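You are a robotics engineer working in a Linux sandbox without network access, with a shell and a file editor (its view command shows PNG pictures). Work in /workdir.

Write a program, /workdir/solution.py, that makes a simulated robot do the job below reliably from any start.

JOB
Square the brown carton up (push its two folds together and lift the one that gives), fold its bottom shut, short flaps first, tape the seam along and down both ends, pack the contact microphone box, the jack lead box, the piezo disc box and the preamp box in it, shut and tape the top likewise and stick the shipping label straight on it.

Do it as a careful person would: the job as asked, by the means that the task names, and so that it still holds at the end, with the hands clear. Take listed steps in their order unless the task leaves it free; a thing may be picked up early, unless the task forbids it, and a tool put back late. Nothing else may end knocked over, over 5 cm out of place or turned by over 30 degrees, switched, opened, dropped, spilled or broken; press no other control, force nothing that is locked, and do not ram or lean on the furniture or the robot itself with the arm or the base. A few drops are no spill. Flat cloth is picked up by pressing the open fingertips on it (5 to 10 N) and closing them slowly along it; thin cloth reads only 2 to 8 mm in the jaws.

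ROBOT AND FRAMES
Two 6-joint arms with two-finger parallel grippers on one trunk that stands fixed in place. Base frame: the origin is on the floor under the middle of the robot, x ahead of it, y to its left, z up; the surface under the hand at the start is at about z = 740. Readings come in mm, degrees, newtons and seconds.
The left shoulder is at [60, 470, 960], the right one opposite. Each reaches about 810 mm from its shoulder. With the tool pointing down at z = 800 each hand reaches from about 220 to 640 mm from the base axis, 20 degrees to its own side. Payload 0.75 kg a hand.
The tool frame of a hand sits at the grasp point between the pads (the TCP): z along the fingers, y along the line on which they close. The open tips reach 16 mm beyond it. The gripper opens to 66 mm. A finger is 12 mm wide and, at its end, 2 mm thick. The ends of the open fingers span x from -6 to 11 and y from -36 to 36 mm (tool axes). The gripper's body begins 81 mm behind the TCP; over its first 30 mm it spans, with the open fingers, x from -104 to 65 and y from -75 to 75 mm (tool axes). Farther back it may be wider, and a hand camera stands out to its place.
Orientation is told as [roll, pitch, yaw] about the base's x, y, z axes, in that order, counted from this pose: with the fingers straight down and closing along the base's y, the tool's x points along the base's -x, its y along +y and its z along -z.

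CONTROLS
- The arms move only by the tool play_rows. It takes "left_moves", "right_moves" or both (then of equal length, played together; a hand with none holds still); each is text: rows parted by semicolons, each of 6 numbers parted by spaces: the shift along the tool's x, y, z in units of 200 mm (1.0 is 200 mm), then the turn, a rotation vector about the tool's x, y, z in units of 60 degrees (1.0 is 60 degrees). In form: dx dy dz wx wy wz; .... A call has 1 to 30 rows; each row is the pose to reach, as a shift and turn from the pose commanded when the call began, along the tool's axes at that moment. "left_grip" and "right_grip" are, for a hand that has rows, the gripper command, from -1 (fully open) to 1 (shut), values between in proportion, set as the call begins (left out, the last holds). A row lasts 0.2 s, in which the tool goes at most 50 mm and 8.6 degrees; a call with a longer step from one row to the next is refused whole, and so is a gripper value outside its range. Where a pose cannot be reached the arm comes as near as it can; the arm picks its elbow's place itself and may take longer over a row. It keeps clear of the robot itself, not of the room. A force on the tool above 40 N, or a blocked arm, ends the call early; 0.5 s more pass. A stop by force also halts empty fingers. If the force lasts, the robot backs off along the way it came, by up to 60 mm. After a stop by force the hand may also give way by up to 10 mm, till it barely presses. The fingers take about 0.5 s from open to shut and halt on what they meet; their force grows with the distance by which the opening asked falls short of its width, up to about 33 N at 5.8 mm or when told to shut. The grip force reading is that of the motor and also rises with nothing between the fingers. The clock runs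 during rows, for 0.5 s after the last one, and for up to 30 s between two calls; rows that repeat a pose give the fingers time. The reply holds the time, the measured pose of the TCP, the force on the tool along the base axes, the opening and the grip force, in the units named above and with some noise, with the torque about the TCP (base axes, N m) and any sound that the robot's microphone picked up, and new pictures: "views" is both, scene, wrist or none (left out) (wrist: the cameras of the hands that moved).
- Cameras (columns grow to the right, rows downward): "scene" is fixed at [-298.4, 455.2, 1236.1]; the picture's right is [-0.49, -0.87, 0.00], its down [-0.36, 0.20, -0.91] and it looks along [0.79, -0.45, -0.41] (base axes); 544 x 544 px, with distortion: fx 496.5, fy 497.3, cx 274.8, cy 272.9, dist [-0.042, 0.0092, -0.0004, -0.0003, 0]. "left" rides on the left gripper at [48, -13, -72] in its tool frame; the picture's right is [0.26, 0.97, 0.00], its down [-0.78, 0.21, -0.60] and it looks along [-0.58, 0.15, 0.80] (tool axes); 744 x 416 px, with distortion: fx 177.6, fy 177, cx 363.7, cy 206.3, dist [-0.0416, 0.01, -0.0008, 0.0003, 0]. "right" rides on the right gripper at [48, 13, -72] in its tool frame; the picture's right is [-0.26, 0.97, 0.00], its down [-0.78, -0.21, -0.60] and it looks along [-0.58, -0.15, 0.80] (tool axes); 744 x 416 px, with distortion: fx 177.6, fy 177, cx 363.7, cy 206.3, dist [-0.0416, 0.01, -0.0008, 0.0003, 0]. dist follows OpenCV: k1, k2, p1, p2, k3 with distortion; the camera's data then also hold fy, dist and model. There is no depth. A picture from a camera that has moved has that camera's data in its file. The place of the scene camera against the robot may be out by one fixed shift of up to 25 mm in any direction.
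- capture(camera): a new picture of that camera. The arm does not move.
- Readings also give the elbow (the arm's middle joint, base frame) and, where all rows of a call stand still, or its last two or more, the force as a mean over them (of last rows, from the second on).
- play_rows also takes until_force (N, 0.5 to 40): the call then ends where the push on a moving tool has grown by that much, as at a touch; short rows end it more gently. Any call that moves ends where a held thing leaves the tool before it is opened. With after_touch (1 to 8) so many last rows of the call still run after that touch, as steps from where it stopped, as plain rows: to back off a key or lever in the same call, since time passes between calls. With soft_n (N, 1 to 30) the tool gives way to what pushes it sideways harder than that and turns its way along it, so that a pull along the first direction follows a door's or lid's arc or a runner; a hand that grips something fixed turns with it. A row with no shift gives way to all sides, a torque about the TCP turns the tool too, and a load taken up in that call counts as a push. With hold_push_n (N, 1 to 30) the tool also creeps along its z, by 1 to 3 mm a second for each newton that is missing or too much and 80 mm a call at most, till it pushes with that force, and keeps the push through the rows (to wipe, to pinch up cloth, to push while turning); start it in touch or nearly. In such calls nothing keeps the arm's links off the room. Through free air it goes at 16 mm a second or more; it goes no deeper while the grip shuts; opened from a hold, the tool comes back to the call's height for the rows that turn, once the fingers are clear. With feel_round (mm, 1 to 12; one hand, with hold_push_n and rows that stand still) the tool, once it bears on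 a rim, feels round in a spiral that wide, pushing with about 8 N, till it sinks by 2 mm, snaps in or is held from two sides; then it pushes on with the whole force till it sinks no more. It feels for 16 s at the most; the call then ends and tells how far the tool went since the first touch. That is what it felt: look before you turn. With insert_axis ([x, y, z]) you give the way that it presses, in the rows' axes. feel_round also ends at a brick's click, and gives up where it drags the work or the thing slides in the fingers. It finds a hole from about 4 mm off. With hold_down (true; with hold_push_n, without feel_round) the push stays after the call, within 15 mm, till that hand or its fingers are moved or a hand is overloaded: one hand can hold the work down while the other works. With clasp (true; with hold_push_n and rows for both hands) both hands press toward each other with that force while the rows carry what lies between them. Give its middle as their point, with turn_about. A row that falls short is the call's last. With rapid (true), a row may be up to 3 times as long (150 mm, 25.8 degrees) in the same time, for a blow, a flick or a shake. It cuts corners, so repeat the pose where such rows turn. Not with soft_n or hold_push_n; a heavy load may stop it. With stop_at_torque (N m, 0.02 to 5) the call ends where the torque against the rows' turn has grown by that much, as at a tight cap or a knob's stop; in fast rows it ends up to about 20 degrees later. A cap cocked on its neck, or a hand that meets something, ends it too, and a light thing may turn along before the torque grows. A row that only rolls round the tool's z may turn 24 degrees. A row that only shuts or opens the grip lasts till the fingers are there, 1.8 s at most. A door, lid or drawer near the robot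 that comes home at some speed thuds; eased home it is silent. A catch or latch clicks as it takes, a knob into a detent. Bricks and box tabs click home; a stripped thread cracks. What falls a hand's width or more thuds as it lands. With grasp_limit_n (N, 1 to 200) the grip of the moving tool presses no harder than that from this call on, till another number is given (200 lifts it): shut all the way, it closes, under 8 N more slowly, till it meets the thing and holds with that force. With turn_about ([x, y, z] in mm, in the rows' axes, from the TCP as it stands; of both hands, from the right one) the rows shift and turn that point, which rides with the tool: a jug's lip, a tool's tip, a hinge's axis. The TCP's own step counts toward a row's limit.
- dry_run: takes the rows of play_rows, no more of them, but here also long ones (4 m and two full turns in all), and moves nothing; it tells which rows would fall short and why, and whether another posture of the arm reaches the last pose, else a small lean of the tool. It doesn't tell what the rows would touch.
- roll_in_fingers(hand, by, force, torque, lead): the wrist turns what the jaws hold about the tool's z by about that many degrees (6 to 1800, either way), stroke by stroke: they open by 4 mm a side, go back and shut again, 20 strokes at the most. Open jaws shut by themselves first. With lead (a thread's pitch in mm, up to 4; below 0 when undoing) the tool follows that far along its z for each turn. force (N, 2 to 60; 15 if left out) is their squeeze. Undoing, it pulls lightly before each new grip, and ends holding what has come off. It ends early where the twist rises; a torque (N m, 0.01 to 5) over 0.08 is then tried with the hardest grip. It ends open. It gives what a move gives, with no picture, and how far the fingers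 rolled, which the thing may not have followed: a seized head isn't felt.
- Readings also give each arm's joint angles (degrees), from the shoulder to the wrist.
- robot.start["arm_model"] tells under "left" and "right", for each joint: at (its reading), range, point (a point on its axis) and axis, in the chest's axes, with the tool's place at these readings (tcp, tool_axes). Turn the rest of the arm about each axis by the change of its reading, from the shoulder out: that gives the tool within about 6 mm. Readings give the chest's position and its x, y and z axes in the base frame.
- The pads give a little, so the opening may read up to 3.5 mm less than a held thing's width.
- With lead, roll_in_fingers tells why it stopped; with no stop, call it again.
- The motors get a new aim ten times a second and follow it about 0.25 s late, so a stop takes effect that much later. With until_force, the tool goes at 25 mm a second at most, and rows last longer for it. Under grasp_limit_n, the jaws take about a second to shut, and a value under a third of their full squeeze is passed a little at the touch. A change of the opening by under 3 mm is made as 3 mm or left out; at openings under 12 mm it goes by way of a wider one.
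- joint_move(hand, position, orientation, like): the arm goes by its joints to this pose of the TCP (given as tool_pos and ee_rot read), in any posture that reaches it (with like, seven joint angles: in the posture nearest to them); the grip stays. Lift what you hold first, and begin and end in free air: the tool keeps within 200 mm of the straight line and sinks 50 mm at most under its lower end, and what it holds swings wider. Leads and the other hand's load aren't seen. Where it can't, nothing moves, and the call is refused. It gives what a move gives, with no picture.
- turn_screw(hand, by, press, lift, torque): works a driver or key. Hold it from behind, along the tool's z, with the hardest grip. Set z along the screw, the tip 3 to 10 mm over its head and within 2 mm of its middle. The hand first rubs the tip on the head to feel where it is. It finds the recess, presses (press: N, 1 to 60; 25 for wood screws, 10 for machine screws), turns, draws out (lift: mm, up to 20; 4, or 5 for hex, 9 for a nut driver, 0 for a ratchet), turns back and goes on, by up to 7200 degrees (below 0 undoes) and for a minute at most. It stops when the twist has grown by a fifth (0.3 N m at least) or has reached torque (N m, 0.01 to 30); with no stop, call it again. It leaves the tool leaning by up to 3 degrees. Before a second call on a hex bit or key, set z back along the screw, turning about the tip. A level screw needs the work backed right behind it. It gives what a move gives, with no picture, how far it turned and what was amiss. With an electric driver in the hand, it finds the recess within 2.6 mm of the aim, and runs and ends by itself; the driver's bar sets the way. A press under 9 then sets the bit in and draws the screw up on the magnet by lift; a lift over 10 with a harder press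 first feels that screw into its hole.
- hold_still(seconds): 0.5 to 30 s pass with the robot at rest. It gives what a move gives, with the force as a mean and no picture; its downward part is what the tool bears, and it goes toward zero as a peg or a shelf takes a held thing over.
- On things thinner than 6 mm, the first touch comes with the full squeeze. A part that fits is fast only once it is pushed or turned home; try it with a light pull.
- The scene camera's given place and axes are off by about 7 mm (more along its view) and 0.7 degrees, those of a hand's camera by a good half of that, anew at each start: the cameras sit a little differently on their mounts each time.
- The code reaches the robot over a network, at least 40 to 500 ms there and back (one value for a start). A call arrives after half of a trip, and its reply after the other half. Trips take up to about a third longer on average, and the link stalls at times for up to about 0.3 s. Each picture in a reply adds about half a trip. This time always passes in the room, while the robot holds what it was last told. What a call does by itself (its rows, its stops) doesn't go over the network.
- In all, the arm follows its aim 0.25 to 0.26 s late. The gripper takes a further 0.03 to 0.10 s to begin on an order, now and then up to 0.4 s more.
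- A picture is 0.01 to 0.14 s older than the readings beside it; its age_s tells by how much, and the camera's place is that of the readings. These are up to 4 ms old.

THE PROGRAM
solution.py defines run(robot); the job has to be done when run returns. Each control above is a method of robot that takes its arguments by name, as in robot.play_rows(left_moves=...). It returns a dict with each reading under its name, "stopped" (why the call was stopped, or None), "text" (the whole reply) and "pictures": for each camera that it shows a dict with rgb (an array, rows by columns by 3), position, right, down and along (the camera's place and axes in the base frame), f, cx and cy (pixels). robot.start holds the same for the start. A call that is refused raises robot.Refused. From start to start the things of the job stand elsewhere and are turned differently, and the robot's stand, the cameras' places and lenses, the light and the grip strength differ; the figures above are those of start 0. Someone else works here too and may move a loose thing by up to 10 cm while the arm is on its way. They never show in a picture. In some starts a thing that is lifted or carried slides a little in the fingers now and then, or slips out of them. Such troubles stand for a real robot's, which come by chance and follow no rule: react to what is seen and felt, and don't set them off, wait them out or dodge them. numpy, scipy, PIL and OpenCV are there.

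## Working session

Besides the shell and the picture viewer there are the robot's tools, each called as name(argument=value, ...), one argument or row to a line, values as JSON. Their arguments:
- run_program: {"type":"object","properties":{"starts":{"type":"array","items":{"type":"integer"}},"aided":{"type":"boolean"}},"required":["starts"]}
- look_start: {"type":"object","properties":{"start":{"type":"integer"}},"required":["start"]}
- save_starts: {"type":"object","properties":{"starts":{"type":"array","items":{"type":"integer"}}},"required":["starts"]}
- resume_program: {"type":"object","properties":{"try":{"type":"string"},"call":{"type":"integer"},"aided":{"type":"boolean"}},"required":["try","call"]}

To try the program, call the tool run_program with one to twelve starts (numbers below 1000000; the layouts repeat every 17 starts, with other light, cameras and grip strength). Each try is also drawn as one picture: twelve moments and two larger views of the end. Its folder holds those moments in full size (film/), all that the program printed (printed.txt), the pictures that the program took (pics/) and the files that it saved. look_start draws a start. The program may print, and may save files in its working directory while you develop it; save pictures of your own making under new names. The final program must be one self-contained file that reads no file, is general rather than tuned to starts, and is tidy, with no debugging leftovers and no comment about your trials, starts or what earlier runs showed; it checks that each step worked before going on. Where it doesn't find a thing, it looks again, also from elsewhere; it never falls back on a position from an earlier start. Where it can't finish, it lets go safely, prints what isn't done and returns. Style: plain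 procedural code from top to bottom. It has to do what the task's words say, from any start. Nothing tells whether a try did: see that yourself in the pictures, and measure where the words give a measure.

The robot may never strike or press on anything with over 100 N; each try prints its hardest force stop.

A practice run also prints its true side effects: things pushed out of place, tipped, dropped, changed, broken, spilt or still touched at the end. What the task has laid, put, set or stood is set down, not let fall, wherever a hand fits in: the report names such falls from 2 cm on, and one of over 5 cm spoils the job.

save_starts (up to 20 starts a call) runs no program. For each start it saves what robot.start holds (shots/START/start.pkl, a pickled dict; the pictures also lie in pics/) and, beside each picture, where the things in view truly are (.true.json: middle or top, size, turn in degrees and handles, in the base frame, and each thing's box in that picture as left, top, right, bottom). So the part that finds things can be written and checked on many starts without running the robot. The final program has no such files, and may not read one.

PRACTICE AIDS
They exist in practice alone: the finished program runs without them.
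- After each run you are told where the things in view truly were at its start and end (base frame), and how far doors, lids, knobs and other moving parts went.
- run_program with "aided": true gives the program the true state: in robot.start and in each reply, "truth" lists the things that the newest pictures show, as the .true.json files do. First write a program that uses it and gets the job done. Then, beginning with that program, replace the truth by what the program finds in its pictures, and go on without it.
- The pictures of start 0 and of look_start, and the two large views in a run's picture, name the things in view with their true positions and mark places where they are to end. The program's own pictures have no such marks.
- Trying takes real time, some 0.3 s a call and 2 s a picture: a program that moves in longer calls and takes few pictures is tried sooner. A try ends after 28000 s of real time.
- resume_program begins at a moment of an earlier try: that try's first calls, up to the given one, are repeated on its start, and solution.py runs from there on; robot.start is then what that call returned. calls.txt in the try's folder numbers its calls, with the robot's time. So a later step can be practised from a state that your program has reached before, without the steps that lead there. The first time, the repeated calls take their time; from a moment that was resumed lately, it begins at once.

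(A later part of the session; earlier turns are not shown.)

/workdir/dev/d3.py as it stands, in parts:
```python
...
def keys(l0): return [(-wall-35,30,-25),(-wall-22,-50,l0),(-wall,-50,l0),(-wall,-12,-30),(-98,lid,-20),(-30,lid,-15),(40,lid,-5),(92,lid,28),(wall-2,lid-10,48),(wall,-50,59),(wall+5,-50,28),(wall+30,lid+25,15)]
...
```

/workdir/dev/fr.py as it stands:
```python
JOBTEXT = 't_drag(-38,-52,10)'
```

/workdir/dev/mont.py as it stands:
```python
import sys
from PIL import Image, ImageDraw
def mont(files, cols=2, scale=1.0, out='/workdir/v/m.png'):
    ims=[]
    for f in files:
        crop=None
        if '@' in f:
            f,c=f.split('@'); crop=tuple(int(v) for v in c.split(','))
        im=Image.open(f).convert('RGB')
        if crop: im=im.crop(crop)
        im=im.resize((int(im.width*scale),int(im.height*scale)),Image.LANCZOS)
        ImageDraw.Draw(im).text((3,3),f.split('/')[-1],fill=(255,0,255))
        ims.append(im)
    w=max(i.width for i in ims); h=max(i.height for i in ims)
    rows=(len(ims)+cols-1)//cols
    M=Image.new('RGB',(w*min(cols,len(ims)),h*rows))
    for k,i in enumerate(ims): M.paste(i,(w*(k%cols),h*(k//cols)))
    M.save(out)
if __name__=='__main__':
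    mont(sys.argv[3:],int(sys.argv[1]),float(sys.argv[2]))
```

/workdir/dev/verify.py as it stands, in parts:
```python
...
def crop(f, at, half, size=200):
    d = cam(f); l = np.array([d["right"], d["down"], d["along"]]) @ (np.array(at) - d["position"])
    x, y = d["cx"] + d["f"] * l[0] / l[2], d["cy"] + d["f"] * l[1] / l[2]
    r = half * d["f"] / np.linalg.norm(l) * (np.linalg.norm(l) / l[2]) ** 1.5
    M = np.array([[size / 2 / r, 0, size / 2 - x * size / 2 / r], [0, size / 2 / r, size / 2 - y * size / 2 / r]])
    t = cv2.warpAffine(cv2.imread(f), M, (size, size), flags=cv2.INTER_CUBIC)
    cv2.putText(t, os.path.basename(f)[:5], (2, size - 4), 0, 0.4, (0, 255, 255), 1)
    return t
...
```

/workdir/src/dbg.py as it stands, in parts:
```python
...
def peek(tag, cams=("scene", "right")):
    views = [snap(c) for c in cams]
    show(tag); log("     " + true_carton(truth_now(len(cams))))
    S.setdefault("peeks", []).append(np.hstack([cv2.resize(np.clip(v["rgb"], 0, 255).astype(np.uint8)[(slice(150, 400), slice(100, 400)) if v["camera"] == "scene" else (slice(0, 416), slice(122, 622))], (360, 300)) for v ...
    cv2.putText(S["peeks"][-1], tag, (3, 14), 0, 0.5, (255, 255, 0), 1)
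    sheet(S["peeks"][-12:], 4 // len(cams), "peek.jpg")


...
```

```bash
cd /workdir && ls runs/108_start242/film runs/108_start238/film && python3 dev/mont.py 3 1.0 runs/108_start236/film/07_146s.png runs/108_start236/film/08_176s.png runs/108_start236/film/09_213s.png && cat src/dbg.py | head -120
```

```text
runs/108_start238/film:
00_0s.png
01_479s.png
02_969s.png
03_1019s.png
04_1048s.png
05_1065s.png
06_1083s.png
07_1136s.png
08_1187s.png
09_1203s.png
10_1252s.png
11_1292s.png

runs/108_start242/film:
00_0s.png
01_632s.png
02_986s.png
03_1015s.png
04_1049s.png
05_1061s.png
06_1073s.png
07_1146s.png
08_1182s.png
09_1210s.png
10_1225s.png
11_1266s.png
# ---------------------------------------------------------------- dev only
import json, pickle, glob, os, time


def log(s):
    with open("log.txt", "a") as f:
        f.write(s + "\n" * bool(s))


def after_call(rows):
    rep = S["last"]
    S["news"] = S.get("news", "") + " ".join(l for l in rep["text"].splitlines() if l.startswith("heard"))
    extra = [l for l in rep["text"].split("\n") if not l.startswith(("time_s", "left_", "right_", "chest", "truth", "picture", "scene", "heard: rip", "heard: snap")) and "joints allow" not in l]
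    extra = [l for l in extra if l and not l.startswith(("stops so far", "hardest press"))]
    if extra:
        log("   !! %.1f " % rep["time_s"] + " / ".join(extra)[:130])


def show(tag="", hands=HANDS):
    r = S["last"]
    s = "%s t=%.1f" % (tag, r["time_s"])
    for h in hands:
        p = where(h)[0]
        s += " | %s %s off %s F %s w %.1f" % (h[0], np.round(p).astype(int).tolist(), np.round(p - aim(h)[0]).astype(int).tolist(), np.round(r[h + "_ft_force"]).astype(int).tolist(), r[h + "_grip_width"])
    log(s.replace(", ", ","))


def keep_shot(camera, r):
    S.setdefault("shots", []).append(dict(cam=camera, pic=r["pictures"][camera], motors={h: motors(h) for h in HANDS}, width={h: opening(h) for h in HANDS}, truth=r.get("truth"), t=S["last"]["time_s"], world={k: dict(v) for k, v in WORLD.items()}))


def overlay(view, names, zoom=1):
    im = np.clip(view["rgb"], 0, 255)
    im = np.where((view["free"] < 300)[..., None], 0.6 * im + V(60, 0, 60), im).astype(np.uint8)
    im = cv2.resize(im, None, fx=zoom, fy=zoom, interpolation=cv2.INTER_CUBIC)
    for name in names:
        ids, pixels, out, ends = contour(name, view)
        if len(ids):
            good = edges_near(name, view, pixels, out, 1, 2)[1].max(axis=1) > 0.15
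            for p, e, g in zip(pixels, ends, good):
                cv2.circle(im, tuple(int(round(v)) for v in ((p + 0.5) * zoom - 0.5) * 16), 14 + 6 * zoom, ((0, 255, 0) if g else (255, 0, 0)) if e else ((0, 255, 255) if g else (0, 0, 255)), -1, cv2.LINE_AA, 4)
    return im


def sheet(images, cols, path):
    h, w = max(i.shape[0] for i in images), max(i.shape[1] for i in images)
    M = np.zeros((h * -(-len(images) // cols), w * min(cols, len(images)), 3), np.uint8)
    for k, im in enumerate(images):
        M[h * (k // cols):h * (k // cols) + im.shape[0], w * (k % cols):w * (k % cols) + im.shape[1]] = im
    cv2.imwrite(path, M[..., ::-1])


TRUE_NAMES = {"gun": "red tape gun", "label": "shipping label"}


def true_carton(T):
    W = {k.replace("brown carton", "").strip(): v for k, v in T.items() if k.startswith("brown carton")}
    s = ""
    for a, b in (("", "back wall"), ("left wall", "right wall")):
        if a in W and b in W:
            s = "%s" % np.round((V(*W[a]["centre"]) + W[b]["centre"]) / 2).astype(int).tolist()
    if "" in W: s += " yaw %.0f tilt %.0f" % (W[""]["yaw"], W[""]["tilt"])
    if "left wall" in W and "right wall" in W: s += " phi %.0f" % bearing(V(*W["left wall"]["centre"]) - W["right wall"]["centre"])
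    th = [W[k]["now"] for k in ("left wall", "right wall") if k in W]
    s += " th %s" % ("%.0f" % th[0] if th else "?")
    for end in ("bottom", "top"):
        s += " %s " % end[0] + "/".join("%.0f" % W[k]["now"] if k in W else "?" for k in ("%s %s flap" % (side, end) for side in ("back", "left", "front", "right")))
    return s.replace(", ", ",")


def truth_now(n):
    return {t["name"]: t for shot in S.get("shots", [])[-n:] for t in shot["truth"] or []}


def report(name, views, share, tries):
    T, t = truth_now(len(views)), WORLD[name]
    s = "  see#%d %s %.2f%s [%.0f,%.0f,%.0f] phi %.0f" % (len(S["shots"]), name[:6], share, "*" * (tries > 1), t["x"], t["y"], t["z"], t["phi"])
    if name == "carton":
        s += " th %.0f " % t["theta"] + "/".join("%.0f" % t["upper%d" % i] for i in range(4)) + " || " + true_carton(T)
    elif TRUE_NAMES.get(name, name) in T:
        tr = T[TRUE_NAMES.get(name, name)]
        p, R = pose_of(t)
        s += " tilt %.0f || err %s yaw %.0f tilt %s" % (np.degrees(np.arccos(R[2, 2])), np.round(p + R @ V(45, 17.5, 0) * (name == "gun") - tr["centre"]).astype(int).tolist(), wrap(t["phi"] - tr["yaw"] - 90 * (name != "gun"), 180), tr["tilt"])
    log(s)
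    if name == "carton" or share < 0.7 or S.get("draw"):
        sheet([overlay(v, [name]) for v in views[-3:]], 3, "see_%03d_%s.jpg" % (len(S["shots"]), name[:3]))


def true_roller(tag, top, u, cam="scene"):
    r = S["robot"].capture(camera=cam); T = {t["name"]: t for t in r.get("truth") or []}
    p, R = where("right"); C = np.column_stack([u, np.cross(u, EZ), EZ])
    s = "  %s read %s F %s w %.1f" % (tag, (C.T @ (p + R @ S["contact"]["right"] - top)).round().astype(int).tolist(), (C.T @ S["last"]["right_ft_force"]).round().astype(int).tolist(), opening("right"))
    if "red tape gun" in T:
        g, hd = V(*T["red tape gun"]["centre"]), V(*T["red tape gun"]["handles"][0])
        a = unit(g - hd); z = R @ S["grasp"]["right"][1][:, 2]; z = unit(z - a * (z @ a)); x = spin(-9.94 * z) @ a
        s += " true %s lean %.0f tip %.0f" % ((C.T @ (g + 141.5 * x - 50.5 * np.cross(z, x) - top)).round().astype(int).tolist(), np.degrees(np.arctan2(-x @ u, -x[2])), np.degrees(np.arcsin(z[2])))
    for k, o in (("brown carton left wall", 106.75 * u), ("brown carton", -76.75 * C[:, 1])):
        if k in T: s += " c %s" % (C.T @ (T[k]["centre"] - o - top))[:2].round().astype(int).tolist(); break
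    s += " L%s" % (C.T @ lag("left")).round().astype(int).tolist()
    if S.get("joints"): s += " q%s e%s way%s" % (S["q"]["right"].round().astype(int).tolist(), (motors("right") + S["offset"]["right"] - S["q"]["right"]).round(1).tolist(), S["way"]["right"].round().astype(int).tolist())
    log(s.replace(", ", ",") + " " + S.pop("news", "").replace("heard: ", "").replace("rip, ", "r").replace("rip", "r"))


def save_state(tag):
    state = {k: v for k, v in S.items() if k not in ("robot", "shots", "last")}; state["saved"] = S["last"]["time_s"]
    while os.path.exists("state_%s.pkl" % tag): tag += "+"
    pickle.dump((state, WORLD), open("state_%s.pkl" % tag, "wb"))
    log("== %s t=%.1f" % (tag, S["last"]["time_s"]))


def load_state(robot, run, tag):
    state, world = pickle.load(open("/workdir/runs/%s/state_%s.pkl" % (run, tag), "rb"))
    S.update(state, robot=robot, last=robot.start, shots=[])
    assert abs(state.get("saved", robot.start["time_s"]) - robot.start["time_s"]) < 0.25, state["saved"]
    WORLD.update(world); S.setdefault("grasp", {}); WORLD["carton"].setdefault("sway", 0)
    if int(run[:3]) <= 60: S["props"][0] = (LEAFLET, S["props"][0][1] - 335 * EX, np.eye(3))
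    if int(run[:3]) <= 60: WORLD["gun"].update(zip("xy", pose_of(WORLD["gun"])[0] - pose_of(WORLD["gun"])[1] @ V(80.5, 24.8, 0)))


def dump_shots():
```

View /workdir/v/m.png

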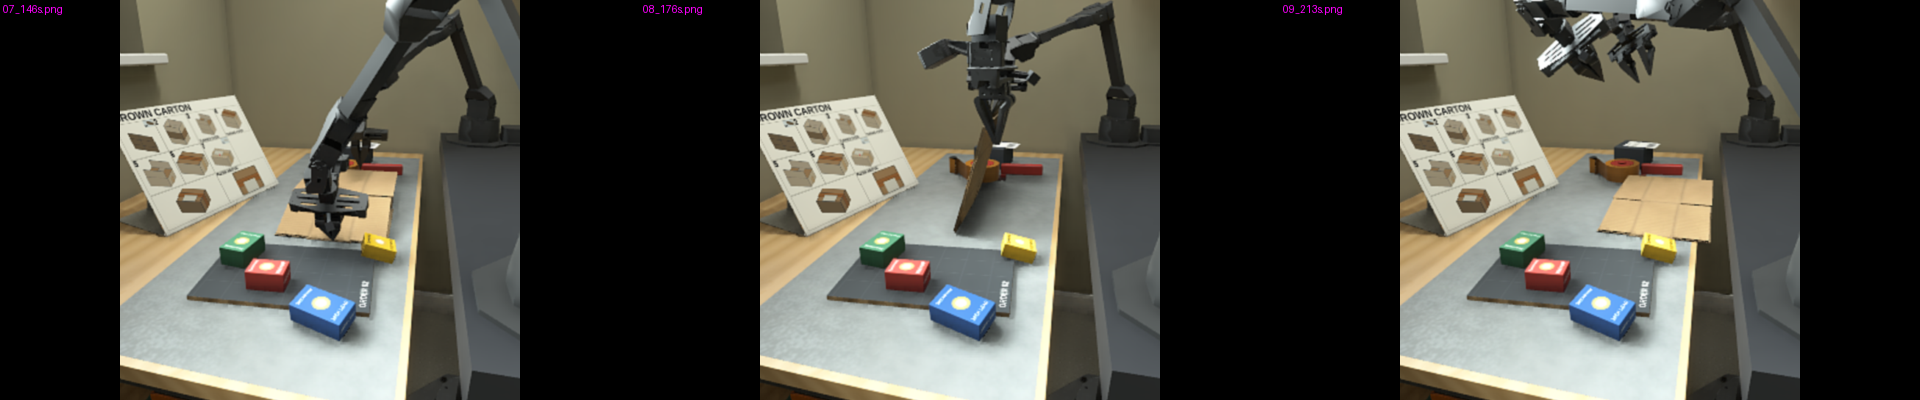

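```bash
cd /workdir && python3 -c "
from PIL import Image
a=Image.open('runs/108_start236/film/08_176s.png'); print(a.size)
w,h=a.size
a.crop((int(w*0.35),int(h*0.1),int(w*0.8),int(h*0.7))).resize((900,1200),Image.LANCZOS).save('v/m.png')
"; cat runs/108_start236/printed.txt; grep -n "" runs/108_start236/calls.txt | sed -n 84,92p
```

```text
(640, 400)
Stopped, because an arm is stopped on its way. Not done: opening the carton; squaring it up; folding the bottom's short flaps; shutting and taping the bottom; turning the carton over; packing the boxes; folding the top's short flaps; shutting and taping the top; sticking the label on.
84:84 167.2 s play_rows
85:85 168.4 s play_rows
86:86 169.6 s play_rows
87:87 176.3 s play_rows
88:88 177.7 s play_rows
89:89 179.6 s play_rows
90:90 180.5 s joint_move
91:91 186.5 s play_rows
92:92 192.6 s play_rows
```

View /workdir/v/m.png

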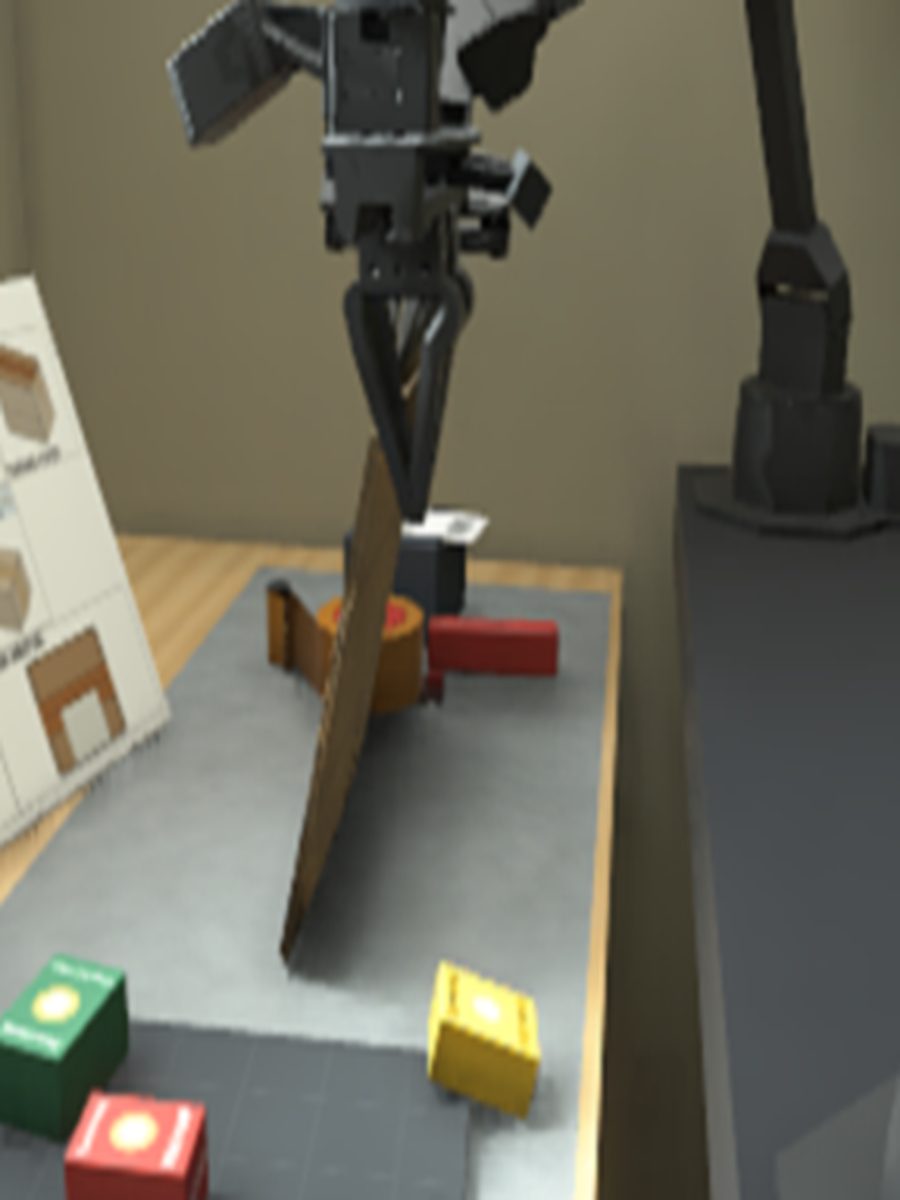

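```bash
cd /workdir && cat r.sh mk.sh st.sh l.sh; cat dev/fa.py; sed -n 120,209p src/dbg.py; ./st.sh 108 | grep 236
```

```text
#!/bin/bash
# ./r.sh 'python statements' [dev files] -> builds a solution that loads whichever saved state fits the resumed moment (its name is in `tag`)
cd /workdir; python3 -c 'import sys; print("JOBTEXT = %r" % sys.argv[1])' "$1" > dev/fr.py; shift; ./mk.sh "$@" fr.py fb.py
#!/bin/bash
# dev build: ./mk.sh [extra dev files]; the numbered src files, dbg.py, then the extras
cd /workdir/src && cat [1-9]*.py dbg.py $(for f in "$@"; do echo ../dev/$f; done) > ../solution.py && python3 -m py_compile ../solution.py
#!/bin/bash
# ./st.sh NNN -> saved states and their call numbers
cd /workdir; for d in runs/$1*; do echo $(basename $d) $(./l.sh $(basename $d)/ | grep "^== " | sed 's/== \(\S*\) t=\S* call /\1:/'); done
#!/bin/bash
# newest log (or run $1), with the call number of each saved state
d=${1:+$(ls -d /workdir/runs/$1/ 2>/dev/null || ls -d /workdir/runs/$1*/ | head -1)}; d=${d:-$(ls -d /workdir/runs/*/ | tail -1)}; echo $d
python3 - $d <<'PY'
import sys,re
d=sys.argv[1]; calls=[l.split() for l in open(d+"calls.txt") if l[0].isdigit() and "capture" not in l]
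for l in open(d+"log.txt"):
    m=re.match(r"== \S+ t=([\d.]+)",l)
    print(l.rstrip()[:200]+(" call %s"%min(calls,key=lambda c:abs(float(c[1])-float(m[1])))[0] if m else ""))
PY
_run = run
def run(robot):
    guarded(lambda: _run(robot))
def dump_shots():
    shots = S.get("shots", [])
    for shot in shots:
        if shot["pic"] is not None and shot["pic"]["rgb"].ndim == 3:
            shot["pic"] = dict(shot["pic"], rgb=cv2.imencode(".png", shot["pic"]["rgb"])[1].ravel())
    pickle.dump(shots, open("shots.pkl", "wb"))


def guarded(job):
    import traceback
    try:
        job()
    except Exception:
        log(" | ".join(l.strip() for l in traceback.format_exc().splitlines()[-12:] if "~~" not in l and "^^" not in l and "File" not in l)[-400:])
    dump_shots()




def why(paths, width, *but):
    names = ["table", "slab", "baseL", "baseR"] + ["prop%d" % i for i in range(len(S["props"]))] + ["wall"]
    names += ["%s%d" % (n[:6], i) for n in WORLD if n not in but for i in range(len(parts_of(n, WORLD[n])))]
    solids, out = planes(FIXTURES + things_about(*but)), []
    for h, path in paths.items():
        plan = trace(h, path)
        if not plan:
            out.append("%s unreachable" % h); continue
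        g, k, b = min((gaps(balls(h, q, width)[i:i + 1], solids).min(), k, i) for k, q in enumerate(plan) for i in range(2 * len(FINGER_BALLS), len(balls(h, q, width))))
        ball = balls(h, plan[k], width)[b:b + 1]
        out.append("%s %.0f %s step %d/%d ball %d at %s" % (h[0], g, names[gaps(ball, solids).argmin()], k, len(plan), b - 2 * len(FINGER_BALLS), ball[0, :3].round().astype(int).tolist()))
    log("  room " + " | ".join(out))


def peek(tag, cams=("scene", "right")):
    views = [snap(c) for c in cams]
    show(tag); log("     " + true_carton(truth_now(len(cams))))
    S.setdefault("peeks", []).append(np.hstack([cv2.resize(np.clip(v["rgb"], 0, 255).astype(np.uint8)[(slice(150, 400), slice(100, 400)) if v["camera"] == "scene" else (slice(0, 416), slice(122, 622))], (360, 300)) for v in views]))
    cv2.putText(S["peeks"][-1], tag, (3, 14), 0, 0.5, (255, 255, 0), 1)
    sheet(S["peeks"][-12:], 4 // len(cams), "peek.jpg")


def ends_peek():
    top, u, v = carton_top()
    turn_to({"right": (top - 108 * u - 40 * EZ, 200, 75, 35), "left": (top + 108 * u - 40 * EZ, 200, 0, 40)})
    ends_draw({h: snap(h) for h in HANDS})


def ends_draw(views):
    top, u, v = carton_top()
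    ims = []
    for h, s in (("right", -1), ("left", 1)):
        view = views[h]
        a, z = np.meshgrid(np.arange(-90, 90, 0.5), np.arange(10, -110, -0.5))
        ims.append(np.clip(sample(view["rgb"], project(view, top + s * 108.5 * u + a[..., None] * v * -s + z[..., None] * EZ)) * 1.3, 0, 255).astype(np.uint8))
        a, b = np.meshgrid(np.arange(-125, 125, 0.7), np.arange(84, -84, -0.7))
        ims.append(np.clip(sample(view["rgb"], project(view, top + 2 * EZ - a[..., None] * u + b[..., None] * v)), 0, 255).astype(np.uint8))
    S.setdefault("ends", []).extend(ims)
    sheet(S["ends"], 4, "ends.jpg")


def true_label():
    T = {t["name"]: t for c in ("scene", "left") for t in S["robot"].capture(camera=c).get("truth") or []}
    if "shipping label" in T and "brown carton left wall" in T:
        t = T["shipping label"]; top, u, v = carton_top()
        u = heading(wrap(T["brown carton"]["yaw"] - bearing(u), 180) + bearing(u)) if "brown carton" in T else u
        d = V(*t["centre"]) - T["brown carton left wall"]["centre"] + 106.75 * u
        log("   label along %.0f across %.0f yaw %.0f tilt %s z %s" % (d @ u, d @ np.cross(u, EZ), wrap(t["yaw"] + 90 - bearing(u), 180), t["tilt"], t["foot_top_z"]))


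def load_any(robot):
    best = None
    S["last"] = robot.start
    for f in sorted(glob.glob("/workdir/runs/*/state_*.pkl"))[::-1]:
        if int(f.split("/")[3][:3]) < 75: continue
        state, world = pickle.load(open(f, "rb"))
        d = abs(state["saved"] - robot.start["time_s"]) + sum(np.abs(state["q"][h] - state["offset"][h] - motors(h)).sum() for h in HANDS) / 100
        if best is None or d < best[0] - 1e-9: best = (d, f, state, world)
    S.update(best[2], robot=robot, last=robot.start, shots=[]); WORLD.update(best[3])
    upgrade(WORLD["carton"]); S.setdefault("blind", [])
    if "origin" not in best[2]: S["origin"], S["holding"] = {}, {h: None for h in HANDS}
    S["origin"] = {k: v for k, v in S["origin"].items() if isinstance(v[0][0], tuple)}
    S["origin"] = {k: (v[0], v[1] if isinstance(v[1], dict) or np.ndim(v[1]) else V(*v[0][0][0][:2] - V(4, 0), v[1])) for k, v in S["origin"].items()}
    S["origin"] = {k: (v[0], v[1] if isinstance(v[1], dict) else dict(zip("xyz", v[1]), phi=bearing(v[0][0][1][:, 0]), roll=0, pitch=0)) for k, v in S["origin"].items()}
    log("loaded %s %.2f" % (best[1][14:], best[0]))
    return best[1].split("state_")[1][:-4]


def upgrade(c):
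    if "lower" in c: c.update(flaps("lower", *(c["lower"] + c.get("sway", 0) * V(1, 0, -1, 0)))); del c["lower"]
    return c
108_start236 s0:1 s1:52 spread:70 spread+:121
108_start237 s0:1 s1:48 spread:63 s2:82 s3:99 s4:149 shut:225 gun:236 taped:315 s5:332 flipped:348 s6:366 con:394 jac:420 pie:447 pre:471 s7:475 s8:504 shut+:536 gun+:549 taped+:639 shut++:659 gun++:673 taped++:762 shut+++:785 gun+++:796 taped+++:891 shut++++:913 gun++++:924 taped++++:1027 shut+++++:1048 gun+++++:1061 taped+++++:1157 s9:1175 label:1203
```

```bash
cd /workdir && cat src/6find.py src/3shapes.py
```

```text
# ---------------------------------------------------------------- finding things

LOOSE = dict(x=8, y=8, z=4, phi=10, roll=7, pitch=7)
FLAT = dict(x=8, y=8, z=1.5, phi=6)
LYING = dict(x=8, y=8, phi=4, theta=6)
UPRIGHT = dict(x=8, y=8, z=1, phi=5, theta=5, upper0=8, upper1=8, upper2=8, upper3=8)
SHUT = dict(x=4, y=4, phi=2, theta=3, lower0=5, lower2=5)
SPRUNG = 9
SHORT_FOLDED = dict(UPRIGHT, upper1=SPRUNG, upper3=SPRUNG)
LONG_FOLDED = dict(SHUT, x=8, y=8, phi=4, upper0=SPRUNG, upper2=SPRUNG)
CALIBRATION_VIEWS = ((280, 0, 70, 0), (250, -50, 55, -40), (270, 55, 60, 70), (300, 25, 42, -80), (250, -30, 50, 110),
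                     (270, 70, 50, 0), (280, -60, 60, 40), (210, 0, 62, -110), (330, 10, 38, 25))
COVERS = {"gun": V((80, 25, 0, 58), (140, -15, 0, 36), (180, -28, 0, 32), (-45, 0, 0, 20), (-92, 0, 0, 20)),
          "label": V((-30, 0, 0, 42), (30, 0, 0, 42))}
OTHER_VIEWS = ((300, 0, 70), (290, -60, 55), (290, 60, 55))


def middle_of(name):
    return np.mean([p for shape, p, R in parts_of(name, WORLD[name])], axis=0)


def unknowns_of(name, spreads):
    return [(WORLD[name], key, spread) for key, spread in spreads.items()]


def locate(name, views, spreads, radius=130):
    """Update a thing's pose from the views: near its last place, else within the radius. Tells whether it showed."""
    thing, last = WORLD[name], dict(WORLD[name])

    def attempt(**start):
        thing.update(last, **start)
        refine([name], views, unknowns_of(name, spreads), (5, 3, 2, 1, 1)["base" not in thing:])
        angles = {key: thing[key] for key in spreads if spreads[key] == SPRUNG}
        for flap in angles:
            try_angles(flap, views)
        if any(thing[flap] != angles[flap] for flap in angles):
            refine([name], views, unknowns_of(name, spreads), (3, 2, 1, 1))
        return support(name, views), dict(thing)

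    tries = [attempt()]
    if "base" in thing:
        tries += [attempt(pitch=k * spreads["pitch"]) for k in (-2.2, 2.2)]
        if max(share for share, fit in tries) < 0.7:
            tries += [attempt(pitch=k * spreads["pitch"], **dict(zip("xyz", -slide * thing["base"][1][2])))
                      for slide in (10, 20, 30, 40) for k in (-2.2, 0)]
    elif tries[0][0] < 0.75 and radius:
        thing.update(last)
        turns = range(-90, 90, 15) if name in BOXES else range(-40, 41, 8)
        tries += [attempt(x=x, y=y, phi=phi) for x, y, phi in search(name, views, radius, turns)]
    share, best = max(tries, key=lambda entry: entry[0] + 0.06 * (entry is tries[0]))
    thing.update(best)  #dbg
    report(name, views, share, len(tries))  #dbg
    thing.update(best if share > 0.55 else last)
    return share > 0.55


def look_for(name, spreads, hands=HANDS):
    """Go and look at a thing, from other sides too if need be. Tells whether it showed."""
    views = []
    for standpoint, radius in zip(OTHER_VIEWS, (130, 250, 250)):
        turn_to({h: (middle_of(name) + 30 * SIDE[h] * EY * (len(hands) - 1), *standpoint) for h in hands})
        views = views[-3:] + [snap(camera) for camera in (*hands, "scene")]
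        if locate(name, views, spreads, radius):
            return True
    return False


def find(name, spreads, hands=HANDS):
    if not look_for(name, spreads, hands):
        raise Failed("the %s is not to be seen" % name)
    return WORLD[name]


def reach_for(name, spreads, paths, width):
    """Swing to the start of paths that lead to a thing. Tells whether the thing is still in its place."""
    thing, last = WORLD[name], dict(WORLD[name])
    reach(paths, {h: width for h in paths})
    settle(paths)
    views = [snap(camera) for camera in (*paths, "scene")]
    if not locate(name, views, spreads):
        log("  unseen: support %.2f of %d" % (support(name, views), len(matches(name, views))))  #dbg
        return np.sum(matches(name, views) - 0.3) > -8
    if norm([thing[key] - last[key] for key in ("x", "y", "phi")]) > 9:
        log("  MOVED %s" % np.round([thing[key] - last[key] for key in ("x", "y", "phi")]))  #dbg
        return False
    thing.update(last)
    return True


def take(h, name, way, grasp):
    """Note that a hand takes a thing up. The way is a pair of tool poses, at the thing's place and above it."""
    S["origin"].setdefault(name, (way, WORLD.pop(name)))
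    carry(h, name, grasp)


def carry(h, name, grasp):
    """Note that a hand holds a thing, at the pose `grasp` in the tool's frame."""
    (p, R), cover = grasp, COVERS.get(name, V((0, 0, 0, 48)))
    S["holding"][h], S["grasp"][h], S["held"][h] = name, grasp, np.c_[p + cover[:, :3] @ R.T, cover[:, 3]]
    if name == "gun":
        S["load"][h], S["contact"][h] = (3.5, p + R @ V(70, 16, 0)), p + R @ ROLLER


def empty(h):
    S["holding"][h], S["held"][h], S["load"][h], S["contact"][h] = None, np.zeros((0, 4)), (0.0, ZERO), 16 * EZ


def release(h, z=None):
    """Note that a thing has left a hand and lies below it, with its middle at the height z or else as high as at first."""
    name, (p, R), (place, axes) = S["holding"][h], where(h), S["grasp"][h]
    WORLD[name] = dict(zip("xy", p + R @ place), z=z or S["origin"][name][1]["z"], phi=bearing(R @ axes[:, 0]), roll=0, pitch=0)
    empty(h)


def lay_back(h):
    """Lay what a hand holds down where it lay at first."""
    way, first = S["origin"][S["holding"][h]]
    down, above = (shifted(pose, pose_of(first)[0] - way[0][1] @ S["grasp"][h][0] - way[0][0]) for pose in way)
    near, close = line(down, above, (0.5, 0.1))
    reach({h: [above, down]})
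    go({h: near}, 12)
    settle([h])
    go({h: close}, 8)
    release(h)
    go({h: shifted(down, -2 * EZ)}, 5)
    show("laid back", [h])  #dbg
    grip([h], opening(h) + 32, grasp_limit_n=200)
    go({h: near}, 12)


def holds(h, width):
    return abs(opening(h) - width + 1) < 4


def bring(h, pose):
    """The tool pose that brings what the hand holds to a pose."""
    p, R = S["grasp"][h]
    return pose[0] - pose[1] @ R.T @ p, pose[1] @ R.T


def look_in_hand(h, name, spreads, cameras):
    """Measure how a thing sits in the hand. Tells whether it showed."""
    (p, R), (place, axes) = where(h), S["grasp"][h]
    WORLD[name] = dict(base=(p + R @ place, R @ axes), x=0, y=0, z=0, phi=0, roll=0, pitch=0)
    empty(h)
    shown = locate(name, [snap(camera) for camera in cameras], spreads, 0)
    place, axes = pose_of(WORLD.pop(name))
    carry(h, name, (R.T @ (place - p), R.T @ axes))
    return shown


def mount_unknowns(camera):
    spreads = np.repeat((4, 0.3) if camera in HANDS else (12, 0.7), 3)
    return [(S["mount"][camera], i, spread) for i, spread in enumerate(spreads)]


def fit_arms(views):
    """Fit the joints' offsets and the hand cameras' mounts to many views of the flat carton. Tells whether the views then agree."""
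    unknowns = unknowns_of("carton", dict(x=15, y=15, phi=5))
    for h in HANDS:
        S["offset"][h][:] = S["mount"][h][:] = 0
        unknowns += [(S["offset"][h], i, spread) for i, spread in enumerate((1, 0.5, 0.5, 3, 2, 3))] + mount_unknowns(h)
    for scales in ((6, 4, 3, 2), (1, 1, 1)):
        refine(["carton"], views, unknowns, scales)
        for view in views:
            mask(view)
    log("  arms %s" % np.sort([support("carton", [view]) for view in views])[:5].round(2))  #dbg
    return np.percentile([support("carton", [view]) for view in views], 15) > 0.6


def fit_scene(view):
    """Shift and turn the scene camera till it shows the flat carton where that lies. Tells whether it does."""
    mount, fits = S["mount"]["scene"], []
    mount[:] = 0
    p, R = eye(view)
    way = middle_of("carton") - p
    for x, y, phi in search("carton", [view], 260, [0]):
        seen = unit(V(x, y, TABLE + CARD) - p)
        mount[:] = np.r_[way - norm(way) * seen, np.degrees(R.T @ np.cross(seen, unit(way)))] / 2
        refine(["carton"], [view], mount_unknowns("scene"), (4, 3, 2, 1, 1))
        fits.append((support("carton", [view]), list(mount)))
    share, mount[:] = max(fits)
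    log("  scene %.2f %s" % (share, mount.round(1)))  #dbg
    return share > 0.55


def calibrate():
    """Find the flat carton, and calibrate the arms and the cameras on it."""
    S["props"] = [(block(600, 1400, 160), V(500, 0, TABLE), np.eye(3))]
    c = WORLD["carton"] = dict(x=450, y=0, z=0, phi=90, theta=2, tilt=0, **flaps("upper", 0, 0, 0, 0), **flaps("lower", 0, 0, 0, 0))
    swing({h: parked(h) for h in HANDS}, {h: 66 for h in HANDS})
    scene = snap("scene")
    for standpoint in OTHER_VIEWS:
        turn_to({h: (middle_of("carton") + 30 * SIDE[h] * EY, *standpoint) for h in HANDS})
        views = [snap(h) for h in HANDS]
        c["x"], c["y"], c["phi"] = search("carton", views, 250, range(-20, 21, 10))[0]
        target = middle_of("carton")
        S["props"][1:] = [(LEAFLET, level(target, TABLE), np.eye(3))]
        for i in range(len(CALIBRATION_VIEWS)):
            turn_to({h: (target + 70 * SIDE[h] * EY, *CALIBRATION_VIEWS[i - 3 * (h == "left")]) for h in HANDS[::(-1) ** i]})
            views += [snap(h) for h in HANDS]
        agree = fit_arms(views)
        for h in HANDS:
            resync(h)
        if agree:
            break
    else:
        raise Failed("the cameras do not agree on the carton")
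    S["props"][1:] = [(LEAFLET, level(middle_of("carton"), TABLE), np.eye(3))]
    S["blind"] = [] if fit_scene(scene) else ["scene"]


def survey():
    """Find the boxes on the carton's left, and the tape gun and the label on its right."""
    target, views = middle_of("carton"), []
    for standpoint in OTHER_VIEWS:
        turn_to({"left": (target + 330 * EY, *standpoint), "right": (target - 360 * EY + 30 * EZ, *standpoint)})
        views += [snap(h) for h in HANDS]
    views.append(snap("scene"))
    S["props"] = S["props"][1:]
    guesses = [(name, 310, TABLE + 6 + size[2] / 2, LOOSE) for name, size in BOXES.items()]
    for name, aside, z, spreads in guesses + [("gun", -290, TABLE + 29, FLAT), ("label", -430, TABLE + 75, FLAT)]:
        WORLD[name] = dict(x=target[0], y=target[1] + aside, z=z, phi=0, roll=0, pitch=0)
        if not locate(name, views, spreads, 230):
            find(name, spreads, HANDS[aside < 0:][:1])
    label = WORLD["label"]
    S["props"].append((block(118, 120, 148), level(middle_of("label"), TABLE) + 26 * heading(label["phi"]), about_z(label["phi"])))


# ---------------------------------------------------------------- shapes of things

def solid(corners):
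    """A convex body: its faces' planes, which of them are broad enough to show, and points along its edges."""
    corners = np.array(corners, float)
    hull, marks = ConvexHull(corners), []
    faces, numbers = np.unique(hull.equations.round(5), axis=0, return_inverse=True)
    for a, triangle, neighbours in zip(numbers.ravel(), hull.simplices, hull.neighbors):
        for k, b in enumerate(numbers.ravel()[neighbours]):
            start, end = corners[np.delete(triangle, k)]
            if a < b and norm(end - start) > 5:
                shares = np.linspace(0, 1, 2 * int(norm(end - start) // 9 + 1) + 1)[1::2]
                marks += [(start + t * (end - start), unit(end - start), (a, b)) for t in shares]
    points, ways, pairs = map(np.array, zip(*marks))
    depths = np.ptp(corners @ faces[:, :3].T, axis=0)
    return dict(normals=faces[:, :3], reach=-faces[:, 3], broad=(depths < 4) | (depths.min() > 4),
                points=points, ways=ways, faces=pairs)


def block(x, y, z):
    return solid([(a * x, b * y, c * z) for a in (-0.5, 0.5) for b in (-0.5, 0.5) for c in (-0.5, 0.5)])


def drum(radius, height):
    return solid([radius * heading(a) + b * height * EZ for a in range(0, 360, 15) for b in (-0.5, 0.5)])


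LONG, SHORT, DEEP, FLAP, CARD = 210.0, 150.0, 96.0, 76.0, 3.5
WALLS = (block(LONG, CARD, DEEP), block(SHORT, CARD, DEEP - 8))
FLAPS = (block(LONG - 4, CARD, FLAP), block(SHORT - 4, CARD, FLAP))
BOXES = {"contact microphone box": (78, 52, 36), "jack lead box": (84, 50, 32),
         "piezo disc box": (62, 48, 28), "preamp box": (66, 46, 34)}
BOX_SHAPES = {name: block(*size) for name, size in BOXES.items()}
ROLL, HANDLE, ROLLER = drum(54.5, 48), block(128, 22, 30), V(186.5, -33, 0)
LABEL = block(114, 76, 0.2)
LEAFLET = solid([(x, y, z) for x, z in ((235, 0), (400, 270), (560, 270), (560, 0)) for y in (-250, 230)])
FINGER = [solid([(x, y, z) for xs, ys, z in ends for x in xs for y in ys]) for ends in (
    (((-2, 9), (0, 2), 16), ((-20, 20), (3, 22), -35)), (((-20, 26), (3, 26), -40), ((-24, 34), (4, 28), -66)))]


def finger_parts(pose, width):
    p, R = pose
    return [(shape, p + s * width / 2 * R[:, 1], R * V(1, s, 1)) for s in (-1, 1) for shape in FINGER]


def flaps(end, *angles):
    return {"%s%d" % (end, i): angle for i, angle in enumerate(angles)}


def carton_parts(c):
    """The carton's panels. Its sides count back, left, front, right; flaps are shut at 90 and open at 0."""
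    R = about_z(c["phi"]) @ spin(EX * (c["tilt"] - 90))
    z = c["z"] if c["tilt"] else TABLE + CARD + SHORT / 2 * sind(c["theta"])
    middle, a, b = V(c["x"], c["y"], z), LONG / 2 * EX, SHORT / 2 * heading(c["theta"])
    parts = []
    for i, (to_wall, along) in enumerate(((-b, a), (a, b), (b, -a), (-a, -b))):
        along = unit(along)
        out = np.cross(along, EZ)
        wall = to_wall + CARD / 2 * out
        parts.append((WALLS[i % 2], middle + R @ wall, R @ np.column_stack([along, -out, EZ])))
        for up, angle in ((EZ, c["upper%d" % i]), (-EZ, c["lower%d" % i])):
            way = up * cosd(angle) - out * sind(angle)
            hinge = wall + up * (DEEP / 2 - 4 * (i % 2))
            parts.append((FLAPS[i % 2], middle + R @ (hinge + FLAP / 2 * way),
                          R @ np.column_stack([along, np.cross(way, along), way])))
    return parts


def pose_of(thing):
    p, R = thing.get("base", (ZERO, np.eye(3)))
    return p + R @ V(thing["x"], thing["y"], thing["z"]), R @ about_z(thing["phi"]) @ spin(V(thing["roll"], thing["pitch"], 0))


def parts_of(name, thing):
    """The solids that make up a thing, each as (shape, position, axes)."""
    if name == "carton":
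        return carton_parts(thing)
    p, R = pose_of(thing)
    if name == "gun":
        return [(ROLL, p + R @ V(81, 27, 0), R), (HANDLE, p + R @ V(-44, 0, 0), R)]
    return [(LABEL if name == "label" else BOX_SHAPES[name], p, R)]


def planes(parts):
    """The faces of all the parts as normals and offsets, and where each part's faces begin."""
    normals = [shape["normals"] @ R.T for shape, p, R in parts]
    offsets = [shape["reach"] + n @ p for (shape, p, R), n in zip(parts, normals)]
    return np.vstack(normals), np.concatenate(offsets), np.cumsum([0] + [len(n) for n in normals[:-1]])


def edge_points(parts):
    return np.vstack([p + shape["points"] @ R.T for shape, p, R in parts])


def distance_between(ours, theirs):
    return min(gaps(np.c_[edge_points(a), edge_points(a)[:, 0] * 0], planes(b)).min() for a, b in ((ours, theirs), (theirs, ours)))
```

```bash
cd /workdir && cat dev/fb.py; cat > dev/p1.py <<'E'
_glide = glide
def peeking_glide(poses, keys, n=6, pushes=None, **o):
    for a, b in zip(keys, keys[1:]):
        ok = _glide(poses, [a, b], n, pushes, **o)
        peek(str(b), ("scene", "left"))
        if not ok: return False
    return True
E
./r.sh 'global glide
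find("carton", LYING)
glide = peeking_glide
stand_up()
peek("end", ("scene","left"))' p1.py
```

```text
def run(robot):
    def job():
        tag = load_any(robot)
        exec(JOBTEXT)
    guarded(job)
```

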